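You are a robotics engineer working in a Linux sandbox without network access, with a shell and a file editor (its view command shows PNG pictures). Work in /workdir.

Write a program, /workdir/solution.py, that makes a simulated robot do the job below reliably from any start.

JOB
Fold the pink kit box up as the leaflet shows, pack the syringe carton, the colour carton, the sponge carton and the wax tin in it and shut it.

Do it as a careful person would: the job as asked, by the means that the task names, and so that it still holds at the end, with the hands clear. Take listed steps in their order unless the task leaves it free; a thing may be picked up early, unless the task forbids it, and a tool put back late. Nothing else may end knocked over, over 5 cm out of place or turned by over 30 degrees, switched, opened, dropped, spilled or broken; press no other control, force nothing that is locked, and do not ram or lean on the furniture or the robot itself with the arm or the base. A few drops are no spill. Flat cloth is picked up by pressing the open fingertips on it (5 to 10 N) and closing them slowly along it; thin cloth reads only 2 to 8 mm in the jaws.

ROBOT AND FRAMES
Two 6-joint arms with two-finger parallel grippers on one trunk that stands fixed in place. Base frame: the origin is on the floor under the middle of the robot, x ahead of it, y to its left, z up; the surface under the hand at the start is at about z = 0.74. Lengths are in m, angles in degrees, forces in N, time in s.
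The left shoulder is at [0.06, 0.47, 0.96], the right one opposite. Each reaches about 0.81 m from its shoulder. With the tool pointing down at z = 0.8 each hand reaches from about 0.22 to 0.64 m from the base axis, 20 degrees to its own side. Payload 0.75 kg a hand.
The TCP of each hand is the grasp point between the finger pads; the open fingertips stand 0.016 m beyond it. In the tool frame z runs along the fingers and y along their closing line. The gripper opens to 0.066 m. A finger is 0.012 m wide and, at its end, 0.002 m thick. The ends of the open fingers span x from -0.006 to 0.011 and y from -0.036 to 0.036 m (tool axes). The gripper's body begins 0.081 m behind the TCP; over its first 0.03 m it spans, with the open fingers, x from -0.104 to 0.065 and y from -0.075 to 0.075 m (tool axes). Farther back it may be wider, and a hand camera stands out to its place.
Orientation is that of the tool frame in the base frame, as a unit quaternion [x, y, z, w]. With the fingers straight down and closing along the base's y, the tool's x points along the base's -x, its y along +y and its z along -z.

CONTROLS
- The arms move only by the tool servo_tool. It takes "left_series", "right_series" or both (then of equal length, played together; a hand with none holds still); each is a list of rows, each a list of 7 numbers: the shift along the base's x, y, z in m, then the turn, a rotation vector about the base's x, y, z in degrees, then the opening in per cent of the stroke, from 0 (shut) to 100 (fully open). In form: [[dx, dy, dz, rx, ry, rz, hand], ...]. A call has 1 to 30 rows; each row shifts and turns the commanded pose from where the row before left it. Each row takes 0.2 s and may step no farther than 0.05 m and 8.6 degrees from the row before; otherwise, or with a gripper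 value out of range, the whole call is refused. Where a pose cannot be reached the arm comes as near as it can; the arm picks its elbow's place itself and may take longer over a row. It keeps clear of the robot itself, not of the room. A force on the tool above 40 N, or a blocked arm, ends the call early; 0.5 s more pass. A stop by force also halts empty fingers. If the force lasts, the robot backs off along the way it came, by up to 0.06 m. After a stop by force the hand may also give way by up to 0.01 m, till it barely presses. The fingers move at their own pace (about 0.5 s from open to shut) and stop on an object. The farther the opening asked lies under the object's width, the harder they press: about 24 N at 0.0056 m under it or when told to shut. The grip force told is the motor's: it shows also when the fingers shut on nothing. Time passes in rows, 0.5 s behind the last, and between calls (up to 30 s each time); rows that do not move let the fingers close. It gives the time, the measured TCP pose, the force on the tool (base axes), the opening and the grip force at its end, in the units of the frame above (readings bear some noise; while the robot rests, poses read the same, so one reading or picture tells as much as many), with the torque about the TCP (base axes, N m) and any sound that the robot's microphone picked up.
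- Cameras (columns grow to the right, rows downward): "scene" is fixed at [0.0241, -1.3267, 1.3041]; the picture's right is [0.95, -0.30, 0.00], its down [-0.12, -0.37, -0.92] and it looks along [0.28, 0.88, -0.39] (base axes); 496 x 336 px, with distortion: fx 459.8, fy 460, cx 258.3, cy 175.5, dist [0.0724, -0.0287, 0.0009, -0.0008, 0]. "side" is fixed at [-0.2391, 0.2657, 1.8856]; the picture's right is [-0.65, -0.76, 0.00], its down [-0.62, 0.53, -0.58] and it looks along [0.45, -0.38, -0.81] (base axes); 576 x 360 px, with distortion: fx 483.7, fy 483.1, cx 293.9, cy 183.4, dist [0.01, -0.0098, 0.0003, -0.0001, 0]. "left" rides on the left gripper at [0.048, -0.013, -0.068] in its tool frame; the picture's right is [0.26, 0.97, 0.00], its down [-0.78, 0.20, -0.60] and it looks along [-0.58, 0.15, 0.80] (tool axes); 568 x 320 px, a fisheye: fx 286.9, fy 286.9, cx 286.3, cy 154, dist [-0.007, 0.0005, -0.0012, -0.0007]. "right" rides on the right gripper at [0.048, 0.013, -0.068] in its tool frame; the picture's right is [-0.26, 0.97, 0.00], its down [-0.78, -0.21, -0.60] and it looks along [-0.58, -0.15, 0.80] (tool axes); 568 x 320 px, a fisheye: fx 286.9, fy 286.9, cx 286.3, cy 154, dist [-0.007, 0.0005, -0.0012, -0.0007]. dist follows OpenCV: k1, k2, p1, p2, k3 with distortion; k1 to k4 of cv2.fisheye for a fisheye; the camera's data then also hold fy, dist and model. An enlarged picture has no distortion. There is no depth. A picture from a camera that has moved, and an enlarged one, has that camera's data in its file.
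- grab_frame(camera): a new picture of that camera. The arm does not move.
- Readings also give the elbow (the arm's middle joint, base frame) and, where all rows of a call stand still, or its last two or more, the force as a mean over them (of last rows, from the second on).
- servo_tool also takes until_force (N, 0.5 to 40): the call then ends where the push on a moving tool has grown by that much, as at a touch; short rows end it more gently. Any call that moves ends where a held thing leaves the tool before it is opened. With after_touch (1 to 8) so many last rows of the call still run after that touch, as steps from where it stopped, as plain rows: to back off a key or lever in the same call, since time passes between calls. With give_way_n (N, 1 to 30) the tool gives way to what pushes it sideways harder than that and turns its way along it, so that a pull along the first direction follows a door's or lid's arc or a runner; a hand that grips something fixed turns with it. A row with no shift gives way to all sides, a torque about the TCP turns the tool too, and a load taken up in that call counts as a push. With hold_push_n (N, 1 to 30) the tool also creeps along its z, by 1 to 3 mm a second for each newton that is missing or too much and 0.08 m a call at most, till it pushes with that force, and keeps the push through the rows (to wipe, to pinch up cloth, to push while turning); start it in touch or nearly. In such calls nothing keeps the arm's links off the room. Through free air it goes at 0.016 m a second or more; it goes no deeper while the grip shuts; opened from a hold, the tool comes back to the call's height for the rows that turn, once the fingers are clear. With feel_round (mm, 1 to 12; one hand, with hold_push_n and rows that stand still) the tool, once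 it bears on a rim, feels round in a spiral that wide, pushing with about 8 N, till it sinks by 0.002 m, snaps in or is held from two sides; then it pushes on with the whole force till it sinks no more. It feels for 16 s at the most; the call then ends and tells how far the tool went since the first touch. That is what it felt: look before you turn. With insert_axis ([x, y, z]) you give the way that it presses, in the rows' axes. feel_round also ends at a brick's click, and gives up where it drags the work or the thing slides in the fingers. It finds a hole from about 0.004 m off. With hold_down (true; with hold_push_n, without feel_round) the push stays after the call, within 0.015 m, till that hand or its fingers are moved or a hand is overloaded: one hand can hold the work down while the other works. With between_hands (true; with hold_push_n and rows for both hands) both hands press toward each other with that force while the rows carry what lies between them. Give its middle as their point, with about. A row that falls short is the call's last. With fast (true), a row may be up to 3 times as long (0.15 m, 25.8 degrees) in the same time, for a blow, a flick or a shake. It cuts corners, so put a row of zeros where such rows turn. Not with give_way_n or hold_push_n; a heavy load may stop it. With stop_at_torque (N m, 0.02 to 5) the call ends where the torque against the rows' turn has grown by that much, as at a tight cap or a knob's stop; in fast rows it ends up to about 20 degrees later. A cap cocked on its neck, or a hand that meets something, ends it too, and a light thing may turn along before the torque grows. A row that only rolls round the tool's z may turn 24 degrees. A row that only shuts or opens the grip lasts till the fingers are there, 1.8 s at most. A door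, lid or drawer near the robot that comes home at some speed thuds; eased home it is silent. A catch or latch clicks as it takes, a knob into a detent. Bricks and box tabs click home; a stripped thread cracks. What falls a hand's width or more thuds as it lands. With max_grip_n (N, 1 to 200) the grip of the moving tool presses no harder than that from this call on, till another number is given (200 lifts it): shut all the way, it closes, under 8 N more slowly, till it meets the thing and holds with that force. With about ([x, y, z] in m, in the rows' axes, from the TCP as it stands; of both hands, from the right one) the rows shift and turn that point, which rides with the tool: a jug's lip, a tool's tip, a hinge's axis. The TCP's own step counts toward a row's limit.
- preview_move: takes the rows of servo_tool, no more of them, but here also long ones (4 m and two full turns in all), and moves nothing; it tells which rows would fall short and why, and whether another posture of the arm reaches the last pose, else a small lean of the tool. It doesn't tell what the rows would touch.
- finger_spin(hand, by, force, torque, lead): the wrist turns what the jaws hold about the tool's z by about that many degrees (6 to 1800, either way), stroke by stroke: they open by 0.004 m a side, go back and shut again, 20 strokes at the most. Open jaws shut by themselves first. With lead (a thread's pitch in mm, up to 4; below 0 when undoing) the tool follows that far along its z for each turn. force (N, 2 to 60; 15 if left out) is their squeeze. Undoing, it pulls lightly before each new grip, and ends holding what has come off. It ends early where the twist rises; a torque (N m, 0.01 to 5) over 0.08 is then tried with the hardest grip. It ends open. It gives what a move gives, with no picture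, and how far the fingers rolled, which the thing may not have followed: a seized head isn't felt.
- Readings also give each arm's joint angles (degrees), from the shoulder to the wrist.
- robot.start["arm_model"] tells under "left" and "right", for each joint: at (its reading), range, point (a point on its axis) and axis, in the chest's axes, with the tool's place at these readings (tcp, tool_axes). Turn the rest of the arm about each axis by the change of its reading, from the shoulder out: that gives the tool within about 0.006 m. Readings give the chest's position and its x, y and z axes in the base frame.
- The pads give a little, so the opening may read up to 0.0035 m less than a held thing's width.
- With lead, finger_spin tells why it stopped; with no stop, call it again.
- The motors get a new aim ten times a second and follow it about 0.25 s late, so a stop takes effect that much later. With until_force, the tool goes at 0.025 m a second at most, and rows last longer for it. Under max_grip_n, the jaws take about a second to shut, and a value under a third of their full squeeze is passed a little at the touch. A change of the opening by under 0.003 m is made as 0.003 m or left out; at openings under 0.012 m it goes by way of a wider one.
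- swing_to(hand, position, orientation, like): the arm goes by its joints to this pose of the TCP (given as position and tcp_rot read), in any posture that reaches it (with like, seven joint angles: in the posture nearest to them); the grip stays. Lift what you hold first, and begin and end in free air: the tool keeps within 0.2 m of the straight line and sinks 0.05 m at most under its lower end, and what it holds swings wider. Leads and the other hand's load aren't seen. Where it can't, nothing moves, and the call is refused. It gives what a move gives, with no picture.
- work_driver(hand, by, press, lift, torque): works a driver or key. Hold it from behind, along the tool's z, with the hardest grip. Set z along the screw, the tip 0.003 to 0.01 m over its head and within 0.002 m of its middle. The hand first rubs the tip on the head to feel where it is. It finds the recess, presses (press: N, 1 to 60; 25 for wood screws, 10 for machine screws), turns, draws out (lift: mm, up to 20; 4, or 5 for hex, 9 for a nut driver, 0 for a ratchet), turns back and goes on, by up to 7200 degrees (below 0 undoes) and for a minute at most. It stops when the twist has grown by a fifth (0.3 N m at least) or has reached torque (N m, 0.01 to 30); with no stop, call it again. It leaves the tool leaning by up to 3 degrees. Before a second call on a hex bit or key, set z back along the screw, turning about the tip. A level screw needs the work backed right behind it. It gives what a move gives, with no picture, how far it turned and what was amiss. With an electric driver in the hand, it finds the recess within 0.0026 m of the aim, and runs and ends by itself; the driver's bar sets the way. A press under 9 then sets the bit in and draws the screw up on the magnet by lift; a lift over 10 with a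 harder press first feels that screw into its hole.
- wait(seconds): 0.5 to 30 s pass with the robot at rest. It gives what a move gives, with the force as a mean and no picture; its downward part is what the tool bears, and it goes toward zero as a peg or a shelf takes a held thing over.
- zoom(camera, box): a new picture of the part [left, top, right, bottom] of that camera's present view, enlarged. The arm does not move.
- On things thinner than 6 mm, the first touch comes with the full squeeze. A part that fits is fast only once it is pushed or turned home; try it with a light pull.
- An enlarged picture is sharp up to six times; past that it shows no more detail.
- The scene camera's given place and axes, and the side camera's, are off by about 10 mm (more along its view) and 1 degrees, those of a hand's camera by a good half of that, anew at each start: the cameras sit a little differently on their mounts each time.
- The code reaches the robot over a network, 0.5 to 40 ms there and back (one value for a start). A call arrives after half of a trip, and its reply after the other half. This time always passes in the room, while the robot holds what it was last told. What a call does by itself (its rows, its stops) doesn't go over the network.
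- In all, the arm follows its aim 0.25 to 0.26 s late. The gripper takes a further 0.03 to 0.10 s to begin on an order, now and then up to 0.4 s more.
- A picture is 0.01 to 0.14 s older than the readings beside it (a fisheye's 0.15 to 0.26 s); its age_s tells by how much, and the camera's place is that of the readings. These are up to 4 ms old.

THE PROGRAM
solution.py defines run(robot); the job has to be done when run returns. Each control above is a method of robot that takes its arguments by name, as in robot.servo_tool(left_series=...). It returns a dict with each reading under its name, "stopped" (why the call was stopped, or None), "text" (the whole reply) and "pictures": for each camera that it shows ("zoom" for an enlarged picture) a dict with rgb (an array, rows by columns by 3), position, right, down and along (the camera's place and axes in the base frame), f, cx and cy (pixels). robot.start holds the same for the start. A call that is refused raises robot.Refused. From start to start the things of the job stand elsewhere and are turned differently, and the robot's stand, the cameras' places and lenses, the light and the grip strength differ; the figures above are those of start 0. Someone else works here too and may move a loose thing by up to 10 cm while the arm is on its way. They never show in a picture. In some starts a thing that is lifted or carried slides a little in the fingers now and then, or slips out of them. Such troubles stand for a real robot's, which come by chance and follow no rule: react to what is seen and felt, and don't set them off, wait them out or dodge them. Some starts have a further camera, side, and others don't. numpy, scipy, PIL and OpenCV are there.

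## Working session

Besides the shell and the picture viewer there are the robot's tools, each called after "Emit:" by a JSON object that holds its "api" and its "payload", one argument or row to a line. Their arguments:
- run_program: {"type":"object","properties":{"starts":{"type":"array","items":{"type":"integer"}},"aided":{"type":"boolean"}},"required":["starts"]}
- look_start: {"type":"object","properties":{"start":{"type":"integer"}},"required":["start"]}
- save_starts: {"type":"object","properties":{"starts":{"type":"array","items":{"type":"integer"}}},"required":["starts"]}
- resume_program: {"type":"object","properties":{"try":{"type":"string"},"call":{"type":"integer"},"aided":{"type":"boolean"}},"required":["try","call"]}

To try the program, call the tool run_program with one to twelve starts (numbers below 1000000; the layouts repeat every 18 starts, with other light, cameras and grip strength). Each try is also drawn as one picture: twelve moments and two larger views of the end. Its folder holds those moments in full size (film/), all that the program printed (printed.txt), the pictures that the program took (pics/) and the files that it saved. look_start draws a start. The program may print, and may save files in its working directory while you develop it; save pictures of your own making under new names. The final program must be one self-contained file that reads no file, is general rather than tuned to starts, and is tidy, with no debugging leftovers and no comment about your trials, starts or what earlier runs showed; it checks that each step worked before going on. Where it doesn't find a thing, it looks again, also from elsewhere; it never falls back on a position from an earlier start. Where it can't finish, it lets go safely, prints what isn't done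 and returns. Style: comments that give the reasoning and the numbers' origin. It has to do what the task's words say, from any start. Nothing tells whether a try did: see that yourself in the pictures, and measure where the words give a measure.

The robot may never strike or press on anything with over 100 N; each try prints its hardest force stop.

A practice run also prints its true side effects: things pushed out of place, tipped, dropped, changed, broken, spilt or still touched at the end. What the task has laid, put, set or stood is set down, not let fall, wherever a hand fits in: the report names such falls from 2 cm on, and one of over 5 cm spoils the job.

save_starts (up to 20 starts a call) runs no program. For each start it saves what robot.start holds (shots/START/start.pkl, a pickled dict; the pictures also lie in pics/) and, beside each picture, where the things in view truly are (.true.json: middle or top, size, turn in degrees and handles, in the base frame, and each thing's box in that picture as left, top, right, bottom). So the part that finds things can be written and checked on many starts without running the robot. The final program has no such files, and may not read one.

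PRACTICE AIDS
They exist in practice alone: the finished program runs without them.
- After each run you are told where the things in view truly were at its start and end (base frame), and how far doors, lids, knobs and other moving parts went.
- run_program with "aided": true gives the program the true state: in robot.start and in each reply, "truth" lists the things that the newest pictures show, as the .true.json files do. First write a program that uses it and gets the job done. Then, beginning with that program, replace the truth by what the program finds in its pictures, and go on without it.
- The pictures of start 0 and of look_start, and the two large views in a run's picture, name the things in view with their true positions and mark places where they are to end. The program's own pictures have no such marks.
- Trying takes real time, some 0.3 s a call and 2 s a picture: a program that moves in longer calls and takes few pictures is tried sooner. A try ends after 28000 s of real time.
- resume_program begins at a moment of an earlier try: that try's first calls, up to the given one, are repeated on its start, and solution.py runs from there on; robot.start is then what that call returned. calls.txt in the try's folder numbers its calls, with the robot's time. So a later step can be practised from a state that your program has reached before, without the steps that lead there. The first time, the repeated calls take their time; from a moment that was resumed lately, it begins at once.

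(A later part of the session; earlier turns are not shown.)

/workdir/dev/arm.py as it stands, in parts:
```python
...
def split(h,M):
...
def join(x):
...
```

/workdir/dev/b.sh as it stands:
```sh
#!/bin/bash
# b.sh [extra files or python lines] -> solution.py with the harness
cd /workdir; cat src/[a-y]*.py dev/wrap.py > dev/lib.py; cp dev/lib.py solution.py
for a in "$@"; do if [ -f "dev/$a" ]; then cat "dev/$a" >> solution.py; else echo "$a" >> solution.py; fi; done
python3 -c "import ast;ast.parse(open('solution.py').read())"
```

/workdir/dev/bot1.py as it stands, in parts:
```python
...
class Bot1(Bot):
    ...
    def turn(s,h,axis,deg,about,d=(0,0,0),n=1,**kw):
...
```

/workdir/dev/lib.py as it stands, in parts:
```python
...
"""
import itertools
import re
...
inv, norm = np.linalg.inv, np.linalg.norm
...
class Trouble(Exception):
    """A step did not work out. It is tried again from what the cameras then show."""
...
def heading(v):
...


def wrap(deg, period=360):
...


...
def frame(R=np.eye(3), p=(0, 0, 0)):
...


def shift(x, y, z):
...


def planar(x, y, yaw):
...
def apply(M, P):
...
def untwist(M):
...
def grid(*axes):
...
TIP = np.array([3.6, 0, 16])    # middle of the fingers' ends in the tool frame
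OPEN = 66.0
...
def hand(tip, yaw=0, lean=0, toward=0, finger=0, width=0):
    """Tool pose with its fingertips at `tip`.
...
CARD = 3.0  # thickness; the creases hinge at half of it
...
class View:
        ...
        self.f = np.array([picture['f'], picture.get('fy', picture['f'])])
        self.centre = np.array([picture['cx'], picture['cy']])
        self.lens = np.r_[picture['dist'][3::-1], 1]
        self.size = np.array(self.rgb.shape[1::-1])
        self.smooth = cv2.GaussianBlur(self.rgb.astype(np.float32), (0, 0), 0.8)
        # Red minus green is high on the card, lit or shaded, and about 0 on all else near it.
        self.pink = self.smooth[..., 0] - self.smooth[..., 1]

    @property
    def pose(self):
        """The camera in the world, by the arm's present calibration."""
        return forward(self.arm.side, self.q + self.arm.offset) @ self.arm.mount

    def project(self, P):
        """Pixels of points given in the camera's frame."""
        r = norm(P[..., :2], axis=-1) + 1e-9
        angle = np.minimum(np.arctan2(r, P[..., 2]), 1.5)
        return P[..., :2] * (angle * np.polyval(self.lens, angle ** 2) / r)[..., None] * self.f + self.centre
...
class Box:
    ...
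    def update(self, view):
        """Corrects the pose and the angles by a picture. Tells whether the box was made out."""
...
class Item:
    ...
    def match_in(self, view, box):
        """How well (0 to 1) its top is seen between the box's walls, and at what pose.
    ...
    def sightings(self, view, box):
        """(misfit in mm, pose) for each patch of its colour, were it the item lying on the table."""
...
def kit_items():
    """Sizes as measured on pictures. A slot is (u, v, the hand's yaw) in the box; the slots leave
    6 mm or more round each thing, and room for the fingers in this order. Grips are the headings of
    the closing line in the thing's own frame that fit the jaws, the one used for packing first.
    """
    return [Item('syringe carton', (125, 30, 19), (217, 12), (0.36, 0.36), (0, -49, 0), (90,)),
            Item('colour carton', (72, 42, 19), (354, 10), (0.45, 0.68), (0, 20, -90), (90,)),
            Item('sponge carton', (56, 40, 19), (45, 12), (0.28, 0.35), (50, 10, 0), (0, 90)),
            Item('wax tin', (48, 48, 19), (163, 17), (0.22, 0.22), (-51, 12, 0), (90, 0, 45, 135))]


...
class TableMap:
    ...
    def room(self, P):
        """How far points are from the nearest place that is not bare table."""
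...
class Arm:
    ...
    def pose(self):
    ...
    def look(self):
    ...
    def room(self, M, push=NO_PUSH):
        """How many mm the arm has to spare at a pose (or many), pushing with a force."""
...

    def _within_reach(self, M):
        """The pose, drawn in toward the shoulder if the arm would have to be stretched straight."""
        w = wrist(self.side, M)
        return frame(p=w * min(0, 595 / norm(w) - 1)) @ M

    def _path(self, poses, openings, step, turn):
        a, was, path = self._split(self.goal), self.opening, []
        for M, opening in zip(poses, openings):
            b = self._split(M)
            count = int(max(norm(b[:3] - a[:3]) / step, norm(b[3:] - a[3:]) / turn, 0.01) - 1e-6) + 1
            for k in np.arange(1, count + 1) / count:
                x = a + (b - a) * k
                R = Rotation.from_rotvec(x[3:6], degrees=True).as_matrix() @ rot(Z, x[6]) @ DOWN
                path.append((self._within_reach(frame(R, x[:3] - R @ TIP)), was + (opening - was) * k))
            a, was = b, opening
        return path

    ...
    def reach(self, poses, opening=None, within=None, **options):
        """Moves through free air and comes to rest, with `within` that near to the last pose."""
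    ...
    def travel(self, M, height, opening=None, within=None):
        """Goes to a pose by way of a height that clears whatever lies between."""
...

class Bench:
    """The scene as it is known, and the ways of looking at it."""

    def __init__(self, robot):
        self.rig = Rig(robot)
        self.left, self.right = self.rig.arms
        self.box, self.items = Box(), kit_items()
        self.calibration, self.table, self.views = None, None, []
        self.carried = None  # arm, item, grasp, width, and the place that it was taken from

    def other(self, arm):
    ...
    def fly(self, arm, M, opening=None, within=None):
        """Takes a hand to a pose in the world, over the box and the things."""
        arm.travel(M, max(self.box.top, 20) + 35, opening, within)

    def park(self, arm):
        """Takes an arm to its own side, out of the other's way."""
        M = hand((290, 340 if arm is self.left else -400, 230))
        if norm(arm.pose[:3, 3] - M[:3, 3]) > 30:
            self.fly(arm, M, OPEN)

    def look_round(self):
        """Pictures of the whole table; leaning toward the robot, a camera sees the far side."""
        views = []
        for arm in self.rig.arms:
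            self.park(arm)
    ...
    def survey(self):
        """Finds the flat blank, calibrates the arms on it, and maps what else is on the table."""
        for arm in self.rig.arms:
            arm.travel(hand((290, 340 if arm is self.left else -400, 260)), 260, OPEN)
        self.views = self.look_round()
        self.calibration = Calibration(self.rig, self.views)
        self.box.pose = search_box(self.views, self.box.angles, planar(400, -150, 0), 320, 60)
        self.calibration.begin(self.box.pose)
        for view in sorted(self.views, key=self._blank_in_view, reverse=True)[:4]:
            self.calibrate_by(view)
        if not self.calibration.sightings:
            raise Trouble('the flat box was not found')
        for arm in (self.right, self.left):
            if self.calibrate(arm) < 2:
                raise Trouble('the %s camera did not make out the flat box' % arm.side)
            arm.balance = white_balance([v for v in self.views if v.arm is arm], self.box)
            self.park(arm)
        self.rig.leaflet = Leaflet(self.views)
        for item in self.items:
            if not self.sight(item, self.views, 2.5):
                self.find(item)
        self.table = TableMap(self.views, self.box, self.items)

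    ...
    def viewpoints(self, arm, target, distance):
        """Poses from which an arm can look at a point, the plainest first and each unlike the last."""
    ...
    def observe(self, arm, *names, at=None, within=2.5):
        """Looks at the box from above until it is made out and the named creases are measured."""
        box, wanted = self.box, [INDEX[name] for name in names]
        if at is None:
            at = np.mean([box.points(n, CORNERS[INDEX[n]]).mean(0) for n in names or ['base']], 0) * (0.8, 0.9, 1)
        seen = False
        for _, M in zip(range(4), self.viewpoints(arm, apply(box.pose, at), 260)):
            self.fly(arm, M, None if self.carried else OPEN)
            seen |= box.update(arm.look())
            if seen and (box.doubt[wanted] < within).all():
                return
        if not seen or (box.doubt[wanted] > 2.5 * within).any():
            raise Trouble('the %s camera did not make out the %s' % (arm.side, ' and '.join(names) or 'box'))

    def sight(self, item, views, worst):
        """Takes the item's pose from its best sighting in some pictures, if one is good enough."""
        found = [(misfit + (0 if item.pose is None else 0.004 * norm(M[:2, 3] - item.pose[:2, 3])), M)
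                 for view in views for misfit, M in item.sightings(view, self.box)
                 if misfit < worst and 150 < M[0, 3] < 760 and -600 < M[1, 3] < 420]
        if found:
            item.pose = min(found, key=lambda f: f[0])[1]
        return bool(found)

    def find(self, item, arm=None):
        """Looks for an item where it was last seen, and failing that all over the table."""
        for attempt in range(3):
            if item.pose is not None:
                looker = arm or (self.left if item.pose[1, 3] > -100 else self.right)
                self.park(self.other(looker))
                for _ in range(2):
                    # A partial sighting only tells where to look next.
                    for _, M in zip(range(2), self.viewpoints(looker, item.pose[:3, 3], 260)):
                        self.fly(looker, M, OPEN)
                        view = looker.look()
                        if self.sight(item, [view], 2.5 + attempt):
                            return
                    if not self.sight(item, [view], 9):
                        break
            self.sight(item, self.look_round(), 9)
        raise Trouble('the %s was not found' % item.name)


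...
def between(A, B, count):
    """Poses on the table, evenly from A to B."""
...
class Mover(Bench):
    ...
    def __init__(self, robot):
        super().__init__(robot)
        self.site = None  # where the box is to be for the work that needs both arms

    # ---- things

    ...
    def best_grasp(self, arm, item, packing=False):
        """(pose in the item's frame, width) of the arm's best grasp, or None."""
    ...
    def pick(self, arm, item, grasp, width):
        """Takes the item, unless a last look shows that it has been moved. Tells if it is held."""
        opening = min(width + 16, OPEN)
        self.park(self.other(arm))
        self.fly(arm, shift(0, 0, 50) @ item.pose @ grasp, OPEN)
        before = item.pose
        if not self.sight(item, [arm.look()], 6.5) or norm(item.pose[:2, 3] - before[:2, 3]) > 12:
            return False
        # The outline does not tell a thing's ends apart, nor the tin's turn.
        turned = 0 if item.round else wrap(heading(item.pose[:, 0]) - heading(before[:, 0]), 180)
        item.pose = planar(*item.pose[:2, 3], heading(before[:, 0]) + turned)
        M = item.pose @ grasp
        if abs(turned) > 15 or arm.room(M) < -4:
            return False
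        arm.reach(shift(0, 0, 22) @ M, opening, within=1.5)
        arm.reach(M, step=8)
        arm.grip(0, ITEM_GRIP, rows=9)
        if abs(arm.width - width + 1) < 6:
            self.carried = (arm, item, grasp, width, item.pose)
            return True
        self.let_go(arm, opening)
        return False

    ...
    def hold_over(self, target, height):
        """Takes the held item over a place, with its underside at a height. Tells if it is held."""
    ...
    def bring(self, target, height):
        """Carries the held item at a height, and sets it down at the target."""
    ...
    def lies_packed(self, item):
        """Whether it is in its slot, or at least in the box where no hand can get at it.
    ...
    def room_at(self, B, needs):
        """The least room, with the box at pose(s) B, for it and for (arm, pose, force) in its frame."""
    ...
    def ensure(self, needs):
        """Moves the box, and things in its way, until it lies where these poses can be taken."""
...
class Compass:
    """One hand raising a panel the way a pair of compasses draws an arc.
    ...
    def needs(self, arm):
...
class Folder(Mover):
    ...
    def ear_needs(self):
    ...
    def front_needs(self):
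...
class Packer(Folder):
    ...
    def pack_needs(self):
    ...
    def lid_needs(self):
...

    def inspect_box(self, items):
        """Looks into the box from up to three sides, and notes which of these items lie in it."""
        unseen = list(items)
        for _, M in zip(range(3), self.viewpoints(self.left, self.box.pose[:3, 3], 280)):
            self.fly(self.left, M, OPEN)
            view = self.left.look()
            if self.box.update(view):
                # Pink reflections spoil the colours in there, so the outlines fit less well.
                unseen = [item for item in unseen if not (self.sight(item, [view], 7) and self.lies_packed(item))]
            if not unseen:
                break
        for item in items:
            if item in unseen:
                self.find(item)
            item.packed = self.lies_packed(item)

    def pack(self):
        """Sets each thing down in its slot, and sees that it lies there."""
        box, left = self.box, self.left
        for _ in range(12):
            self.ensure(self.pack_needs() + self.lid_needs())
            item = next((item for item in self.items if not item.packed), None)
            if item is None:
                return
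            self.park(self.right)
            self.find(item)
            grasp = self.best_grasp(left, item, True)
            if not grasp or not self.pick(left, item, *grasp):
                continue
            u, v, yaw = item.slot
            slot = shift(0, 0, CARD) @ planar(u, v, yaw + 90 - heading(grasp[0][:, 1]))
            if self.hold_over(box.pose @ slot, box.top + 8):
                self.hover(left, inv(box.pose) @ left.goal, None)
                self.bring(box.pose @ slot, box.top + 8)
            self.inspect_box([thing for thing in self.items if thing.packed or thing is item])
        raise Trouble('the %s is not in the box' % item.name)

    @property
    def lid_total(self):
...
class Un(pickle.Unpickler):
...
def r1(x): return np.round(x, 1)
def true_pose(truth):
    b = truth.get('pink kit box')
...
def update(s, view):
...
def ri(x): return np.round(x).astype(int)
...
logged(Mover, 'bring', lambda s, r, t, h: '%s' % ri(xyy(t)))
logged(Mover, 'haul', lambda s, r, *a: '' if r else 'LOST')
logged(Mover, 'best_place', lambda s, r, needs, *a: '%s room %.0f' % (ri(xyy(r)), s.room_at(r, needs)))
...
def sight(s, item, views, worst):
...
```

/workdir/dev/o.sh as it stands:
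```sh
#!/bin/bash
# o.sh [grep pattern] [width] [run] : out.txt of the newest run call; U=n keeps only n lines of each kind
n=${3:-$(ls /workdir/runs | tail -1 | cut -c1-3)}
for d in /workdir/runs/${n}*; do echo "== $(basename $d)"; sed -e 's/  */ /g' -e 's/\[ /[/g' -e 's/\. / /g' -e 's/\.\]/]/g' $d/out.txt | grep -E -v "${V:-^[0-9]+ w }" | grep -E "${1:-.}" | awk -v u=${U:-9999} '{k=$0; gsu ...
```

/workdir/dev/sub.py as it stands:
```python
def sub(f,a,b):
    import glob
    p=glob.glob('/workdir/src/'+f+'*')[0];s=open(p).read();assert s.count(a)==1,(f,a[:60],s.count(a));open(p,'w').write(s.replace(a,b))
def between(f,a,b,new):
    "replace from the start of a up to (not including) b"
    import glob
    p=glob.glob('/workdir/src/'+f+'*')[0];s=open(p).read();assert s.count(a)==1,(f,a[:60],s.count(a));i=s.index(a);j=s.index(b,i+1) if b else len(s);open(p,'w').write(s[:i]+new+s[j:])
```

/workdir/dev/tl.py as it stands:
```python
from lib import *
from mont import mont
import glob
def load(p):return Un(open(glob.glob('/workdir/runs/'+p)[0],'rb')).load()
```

```bash
cd /workdir/dev; cat > /tmp/e.py <<'E'
from sub import *
sub('d_','(217, 12)','(222, 17)')
sub('e_','def _within_reach','def within_reach'); sub('e_','self._within_reach','self.within_reach')
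sub('f_','''        arm.travel(M, max(self.box.top, 20) + 35, opening, within)''','''        arm.travel(arm.within_reach(M), max(self.box.top, 20) + 35, opening, within)''')
sub('f_','''        """Looks at the box from above until it is made out and the named creases are measured."""''',
 '''        """Looks at the box until it is made out and the named creases are measured; returns the view."""''')
sub('f_','''            self.fly(arm, M, None if self.carried else OPEN)
            seen |= box.update(arm.look())
            if seen and (box.doubt[wanted] < within).all():
                return
''','''            self.fly(arm, M, OPEN)
            view = arm.look()
            seen |= box.update(view)
            if seen and (box.doubt[wanted] < within).all():
                break
''')
sub('f_','''' and '.join(names) or 'box'))
''','''' and '.join(names) or 'box'))
        return view
''')
sub('f_','''        self.carried = None  # arm, item, grasp, width, and the place that it was taken from
''','')
sub('g_','''that needs both arms
''','''that needs both arms
        self.carried = None  # arm, item, grasp, width, and the place that it was taken from
''')
sub('f_','''        if found:
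            item.pose''','''        if self.box.locked.any():
            # Things in the box score 0.6 to 0.9, and under 0.2 if they are not there.
            found += [(-score, M) for score, M in (item.match_in(view, self.box) for view in views) if score > 0.4]
        if found:
            item.pose''')
sub('f_','self.viewpoints(looker, item.pose[:3, 3], 260)','self.viewpoints(looker, item.pose[:3, 3], 300)')
sub('f_','''        """Takes an arm to its own side, out of the other's way."""
        M = hand((290, 340 if arm is self.left else -400, 230))
        if norm(arm.pose[:3, 3] - M[:3, 3]) > 30:
            self.fly(arm, M, OPEN)
''','''        """Takes an arm to its own side, out of the other's way."""
        if norm(apply(arm.pose, TIP) - PARKING[arm.side]) > 30:
            self.fly(arm, hand(PARKING[arm.side]), OPEN)
''')
sub('f_','class Bench:','''PARKING = {'left': np.array([290, 340, 230]), 'right': np.array([290, -400, 230])}


class Bench:''')
sub('f_',"arm.travel(hand((290, 340 if arm is self.left else -400, 260)), 260, OPEN)","arm.travel(hand(PARKING[arm.side] + 30 * Z), 260, OPEN)")
between('g_','        self.fly(arm, shift(0, 0, 50) @ item.pose @ grasp, OPEN)','        arm.reach(M, step=8)','''        before = item.pose
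        R = (before @ grasp)[:3, :3]
        self.fly(arm, frame(R, before[:3, 3] - R @ (-35, 0, 103)), OPEN)  # all of it in the picture
        view = arm.look()
        if not self.sight(item, [view], 4):
            # Partly hidden, it is seen too poorly to correct its pose, but well enough to be sure of it.
            if not any(norm(M[:2, 3] - before[:2, 3]) < 20 for _, M in item.sightings(view, self.box)):
                return False
        # The outline does not tell a thing's ends apart, nor the tin's turn.
        turned = 0 if item.round else wrap(heading(item.pose[:, 0]) - heading(before[:, 0]), 180)
        item.pose = planar(*item.pose[:2, 3], heading(before[:, 0]) + turned)
        M = item.pose @ grasp
        if norm(item.pose[:2, 3] - before[:2, 3]) > 15 or abs(turned) > 15 or arm.room(M) < -6:
            return False
        arm.reach([arm.within_reach(shift(0, 0, z) @ M) for z in (55, 22)], opening, within=1.5)
''')
between('i_','    def inspect_box(self, items):','    @property\n    def lid_total','''    def inspect_box(self, items):
        """Looks into the box, and notes which of these items lie in it."""
        view = self.observe(self.left, at=(-25, 0, 10))
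        for item in items:
            if not self.sight(item, [view], 2.5):
                self.find(item)
            item.packed = self.lies_packed(item)

    def watched_pose(self):
        """The box's pose as the parked right hand sees it; the left one's view is blocked by its load."""
        box = copy.deepcopy(self.box)
        return box.pose if box.update(self.right.look()) else None

    def pack(self):
        """Sets each thing down in its slot, and sees that it lies there."""
        box, left = self.box, self.left
        for _ in range(12):
            self.ensure(self.pack_needs() + self.lid_needs())
            item = next((item for item in self.items if not item.packed), None)
            if item is None:
                return
            self.find(item)
            self.fly(self.right, hand(PARKING['right'], 0, 35, -90), OPEN)
            self.observe(left)
            before, grasp = self.watched_pose(), self.best_grasp(left, item, True)
            if self.room_at(box.pose, self.pack_needs()) < -5 or not grasp or not self.pick(left, item, *grasp):
                continue
            u, v, yaw = item.slot
            slot = box.pose @ shift(0, 0, CARD) @ planar(u, v, yaw + 90 - heading(grasp[0][:, 1]))
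            if self.hold_over(slot, box.top + 8):
                now = before if before is None else self.watched_pose()
                if before is not None and (now is None or norm(untwist(inv(before) @ now)) > 7):
                    raise Trouble('the box has been moved')
                self.bring(slot, box.top + 8)
            self.inspect_box([thing for thing in self.items if thing.packed or thing is item])
        raise Trouble('the %s is not in the box' % item.name)

''')
sub('a_','import itertools','import copy\nimport itertools')
E
PYTHONPATH=.:$PYTHONPATH python3 /tmp/e.py; sed -i 's/^def true_pose/logged_watch = None\ndef true_pose/' wrap.py; sed -i "s/^logged(Mover, 'haul'/logged(Packer, 'watched_pose', lambda s, r: 'none' if r is None else '%s' % xyy(r))\nlogged(Mover, 'haul'/; /^logged_watch/d" wrap.py; ./b.sh; cat > t_p.py <<'E'
from tl import *
import lib
lib.SPY=type('S',(),{'p':lambda s,*a:print(*a),'fresh':{},'truth':{}})()
job=load('076_start12/s1.pkl')[0]
print(ri(job.rig.leaflet.pose[:3,3]),job.rig.leaflet.half,r1(job.rig.leaflet.pose[:3,:3].T))
E,F=job.ear_needs(),job.front_needs()
places = grid(np.arange(280, 480, 10), np.arange(-300, 100, 10), range(-20,21,4)).reshape(-1, 3);B=planar(*places.T)
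R=np.array([a.room(B@M,B[:,:3,:3]@p) for a,M,p in E+F]+[job.room_at(B,[])])
def best(idx,name):
    r=R[idx+[-1]].min(0);k=r.argmax();print(name,places[k],ri(r[k]),ri(R[idx+[-1],k]))
best(list(range(len(R)-1)),'all');best(list(range(14)),'ears');best(list(range(14,len(R)-1)),'front')
for n,idx in (('nb',[0,2,3,4]),('nf',[1,5,6,7]),('fb',[0,8,9,10]),('ff',[1,11,12,13])):best(idx,n)
best([0,2,3,4,8,9,10],'back');best([1,5,6,7,11,12,13],'frontears')
for nm,nd in (('pack',job.pack_needs()+job.lid_needs()),*[(n,Compass(n,l,a,y).needs(job.right)) for n,l,a,y in (('far side',46.7,0,90),('near side',46.7,0,90),('far wing',39,-205,90),('near wing',39,-205,90),('flap',37.5,0,0))]):
    r=job.room_at(B,nd);print(nm,places[r.argmax()],ri(r.max()))
E
PYTHONPATH=.:$PYTHONPATH python3 t_p.py; ./o.sh . 150 076_start11 | awk '($1>=48 && $1<=260) || ($1>985 && $1<1030)' | grep -v ' see '
```

```text
[ 506 -291    0] 232.7786625211735 [[ 0.   1.  -0. ]
 [ 0.5 -0.   0.9]
 [-0.9  0.   0.5]]
all [360 -70   0] -3 [ 59  40  -3  31  62   6  42  68   2  51   5  58  72  39  75   6 100  70
  82  12   3  21   5  44  46  -2  49  -1]
ears [400  90 -12] -1 [85 44  4 24 53 63 81 95 -1 47 37 58 88 52  1]
front [370 -30 -12] 6 [74 27 98 93 87 34 26 22 10 33 49 15 12  6]
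nb [380  90  -4] 3 [62  3 33 55  3]
nf [360  90 -16] 31 [31 41 77 89 32]
fb [320  90   4] 27 [27 31 66 29 30]
ff [ 300 -160    4] 38 [38 54 62 38 44]
back [ 350 -200    4] 0 [ 4  1 54 62  1 50 28  0]
frontears [360  90 -16] 31 [31 41 77 89 69 97 47 32]
pack [330  80   0] 34
far side [310 -90   0] 41
near side [380 -60 -20] 4
far wing [330  90  -4] 44
near wing [ 290 -300   20] 1
flap [330  90  -4] 45
48 survey box [418 -327 10] err [-5.1 -0.3 0 ] leaflet [654 -279 88] n=16
48 STEP 1 clear_the_table t=93 cpu=9
48 best_place [390 -20 0] room 19
55 pick col l True at [297 3 43] err [-3.6 -3.2 0.6] lean 0 w 41.1 G 8.3
67 bring [284 216 0]
78 pick spo l True at [457 104 128] err [-3.7 -2.4 -0.4] lean 0 w 39.0 G 8.3
91 bring [488 216 0]
102 pick wax l True at [413 -93 29] err [-4.6 -1.8 0 ] lean 30 w 47.4 G 6.7
116 bring [584 156 30]
120 TROUBLE Trouble('the syringe carton could not be put out of the way') stow<make_way<clear_the_table<attempt
124 best_place [390 -20 0] room 19
134 pick syr l True at [594 -39 106] err [-0.8 -1.8 2.7] lean 32 w 31.8 G 7.9
146 bring [620 240 180]
216 TROUBLE Trouble('the syringe carton was not found') find<stow<make_way<clear_the_table<attempt
219 best_place [390 -20 0] room 19
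219 STEP 2 fold_sides t=424 cpu=39
219 best_place [390 -130 0] room 20
219 best_place [410 -190 10] room 18
233 drag [409, -202, 11]
250 draw_arc fs -0 to 38
993 pick syr l True at [627 239 -5] err [-2.8 -2.8 0.1] lean 10 w 29.1 G 8.8
999 ! servo_tool left hand out of reach, approached as fa:row 4 (row 4: joint 2 at its end (1 is at the shoulder); short by 0.008 m and 5.0 degrees)
999 TROUBLE Trouble('the left arm was stopped: it fell short') reach<haul<hold_over<pack<attempt
1013 bring [627 239 -5]
```

```bash
cd /workdir/dev; sed -n '/def _raised_points/,$p' ../src/d_things.py | tail -45; cat > t_q.py <<'E'
from tl import *
for p in sorted(glob.glob('/workdir/runs/07[3-9]*/s1.pkl')):
    job,n,T,_=Un(open(p,'rb')).load();t=T.get('box leaflet');L=job.rig.leaflet
    if not t:print(p,'no truth');continue
    c=apply(inv(L.pose),np.array(t['centre'])*1000-740*Z);ptp=2*(395-L.half) if L.half>207.5 else 2*(L.half-20)
    print(p.split('/')[-2],'x',ri(L.pose[0,3]),'half %.0f'%L.half,'true ends beyond print: left %.0f right %.0f'%(c[0]+210-ptp/2,-(c[0]-210)-ptp/2),t.get('size'))
E
PYTHONPATH=.:$PYTHONPATH python3 t_q.py
```

```text
        return np.concatenate(points)

    def distance(self, P):
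        """How far points are from the sheet and the stand behind it."""
        x, y, z = np.moveaxis(apply(inv(self.pose), P), -1, 0)
        beyond = np.stack([abs(x) - self.half, y - self.SIZE[1], z], -1)
        return norm(np.maximum(beyond, 0), axis=-1) + np.minimum(beyond.max(-1), 0)


class TableMap:
    """Where the table top is bare, in cells of 4 mm."""

    CELLS = grid(np.arange(120, 760, 4), np.arange(-700, 520, 4), [0])[:, :, 0].astype(float)

    def __init__(self, views, box, items):
        covered = panel_at(apply(inv(box.pose), self.CELLS)) >= 0
        ring = (cv2.dilate(np.uint8(covered), np.ones((13, 13))) > cv2.dilate(np.uint8(covered), np.ones((5, 5))))
        votes = np.zeros(covered.shape)
        for arm in {view.arm for view in views}:
            seen = []
            for view in (v for v in views if v.arm is arm):
                colours, hidden = view.colours_at(self.CELLS)
                sight = view.pose[:3, 3] - self.CELLS
                steep = sight[..., 2] / norm(sight, axis=-1)
                total = colours.sum(-1, keepdims=True) + 1
                seen.append((np.concatenate([colours / total, np.log(total)], -1), ~hidden * (steep > 0.4) * steep ** 2))
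            # Each camera has a colour cast of its own; the table's colour is that round the blank.
            samples = np.concatenate([colours[ring & (weight > 0)] for colours, weight in seen])
            for colours, weight in seen if len(samples) else ():
                off = abs(colours - np.median(samples, 0))
                votes += weight * np.where((off[..., :3].max(-1) < 0.028) & (off[..., 3] < 0.8), 1, -1)
        # The blank and the four things will not stay; under and right beside them is table.
        bare = np.uint8((votes > 0) | (cv2.dilate(np.uint8(covered), np.ones((5, 5))) > 0))
        for item in items:
            corners = apply(item.pose, item.outline(item.size + 40))
            cv2.fillPoly(bare, [np.round((corners - self.CELLS[0, 0])[:, 1::-1] / 4).astype(np.int32)], 1)
        bare = cv2.medianBlur(bare, 5)
        self.spare = 4 * cv2.distanceTransform(bare, cv2.DIST_L2, 3)

    def room(self, P):
        """How far points are from the nearest place that is not bare table."""
        i = np.clip(np.round((P - self.CELLS[0, 0])[..., :2] / 4), 0, np.array(self.spare.shape) - 1).astype(int)
        return self.spare[i[..., 0], i[..., 1]]


073_start1 x 614 half 209 true ends beyond print: left -4 right 52 [0.42, 0.193, 0.265]
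073_start3 x 584 half 221 true ends beyond print: left 16 right 56 [0.42, 0.193, 0.265]
/workdir/runs/073_start5/s1.pkl no truth
075_start1 x 610 half 224 true ends beyond print: left 30 right 49 [0.42, 0.193, 0.265]
075_start14 x 576 half 216 true ends beyond print: left 9 right 53 [0.42, 0.193, 0.265]
075_start2 x 598 half 216 true ends beyond print: left 36 right 25 [0.42, 0.193, 0.265]
075_start3 x 584 half 211 true ends beyond print: left 10 right 43 [0.42, 0.193, 0.265]
/workdir/runs/075_start5/s1.pkl no truth
/workdir/runs/075_start8/s1.pkl no truth
/workdir/runs/076_start0/s1.pkl no truth
076_start10 x 742 half 217 true ends beyond print: left 25 right 38 [0.42, 0.193, 0.265]
/workdir/runs/076_start11/s1.pkl no truth
076_start12 x 506 half 233 true ends beyond print: left 24 right 72 [0.42, 0.193, 0.265]
/workdir/runs/076_start13/s1.pkl no truth
076_start16 x 655 half 220 true ends beyond print: left 28 right 42 [0.42, 0.193, 0.265]
/workdir/runs/076_start6/s1.pkl no truth
076_start7 x 683 half 221 true ends beyond print: left 14 right 57 [0.42, 0.193, 0.265]
```

```bash
cd /workdir/dev; PYTHONPATH=.:$PYTHONPATH python3 t_i.py 076_start11:148 076_start11:149 076_start11:118 076_start11:171 | cut -c1-200;  grep -n "out of reach" ../runs/076_start11/out.txt | cut -c1-250
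```

```text
076_start11 149 syr true (array([630, 242]), 175) [(np.float64(9.9), [636, 222, -5])]
076_start11 149 syr true (array([630, 242]), 175) [(np.float64(9.9), [636, 222, -5])]
076_start11 118 wax true (array([587, 157]), -167) [(np.float64(0.4), [584, 154, 121])]
076_start11 172 syr true (array([630, 242]), 175) [(np.float64(10.4), [637, 222, -5])]
352:999   ! servo_tool  left hand out of reach, approached as fa:row 4 (row 4: joint 2 at its end (1 is at the shoulder); short by 0.008 m and 5.0 degrees)
```

```bash
cd /workdir; wc -l src/*.py; cat dev/b.sh; cat dev/sub.py; cat dev/o.sh; ls runs | tail -15
```

```text
   143 src/a_geometry.py
   147 src/b_blank.py
   297 src/c_vision.py
   205 src/d_things.py
   289 src/e_arm.py
   161 src/f_bench.py
   353 src/g_mover.py
   467 src/h_fold.py
   199 src/i_lid.py
    72 src/j_job.py
  2333 total
#!/bin/bash
# b.sh [extra files or python lines] -> solution.py with the harness
cd /workdir; cat src/[a-y]*.py dev/wrap.py > dev/lib.py; cp dev/lib.py solution.py
for a in "$@"; do if [ -f "dev/$a" ]; then cat "dev/$a" >> solution.py; else echo "$a" >> solution.py; fi; done
python3 -c "import ast;ast.parse(open('solution.py').read())"
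def sub(f,a,b):
    import glob
    p=glob.glob('/workdir/src/'+f+'*')[0];s=open(p).read();assert s.count(a)==1,(f,a[:60],s.count(a));open(p,'w').write(s.replace(a,b))
def between(f,a,b,new):
    "replace from the start of a up to (not including) b"
    import glob
    p=glob.glob('/workdir/src/'+f+'*')[0];s=open(p).read();assert s.count(a)==1,(f,a[:60],s.count(a));i=s.index(a);j=s.index(b,i+1) if b else len(s);open(p,'w').write(s[:i]+new+s[j:])
#!/bin/bash
# o.sh [grep pattern] [width] [run] : out.txt of the newest run call; U=n keeps only n lines of each kind
n=${3:-$(ls /workdir/runs | tail -1 | cut -c1-3)}
for d in /workdir/runs/${n}*; do echo "== $(basename $d)"; sed -e 's/  */ /g' -e 's/\[ /[/g' -e 's/\. / /g' -e 's/\.\]/]/g' $d/out.txt | grep -E -v "${V:-^[0-9]+ w }" | grep -E "${1:-.}" | awk -v u=${U:-9999} '{k=$0; gsub(/[-0-9.]+/,"",k); if(++c[k]<=u)print}' | cut -c1-${2:-170}; done
074_start1
075_start1
075_start14
075_start2
075_start3
075_start5
075_start8
076_start0
076_start10
076_start11
076_start12
076_start13
076_start16
076_start6
076_start7
```

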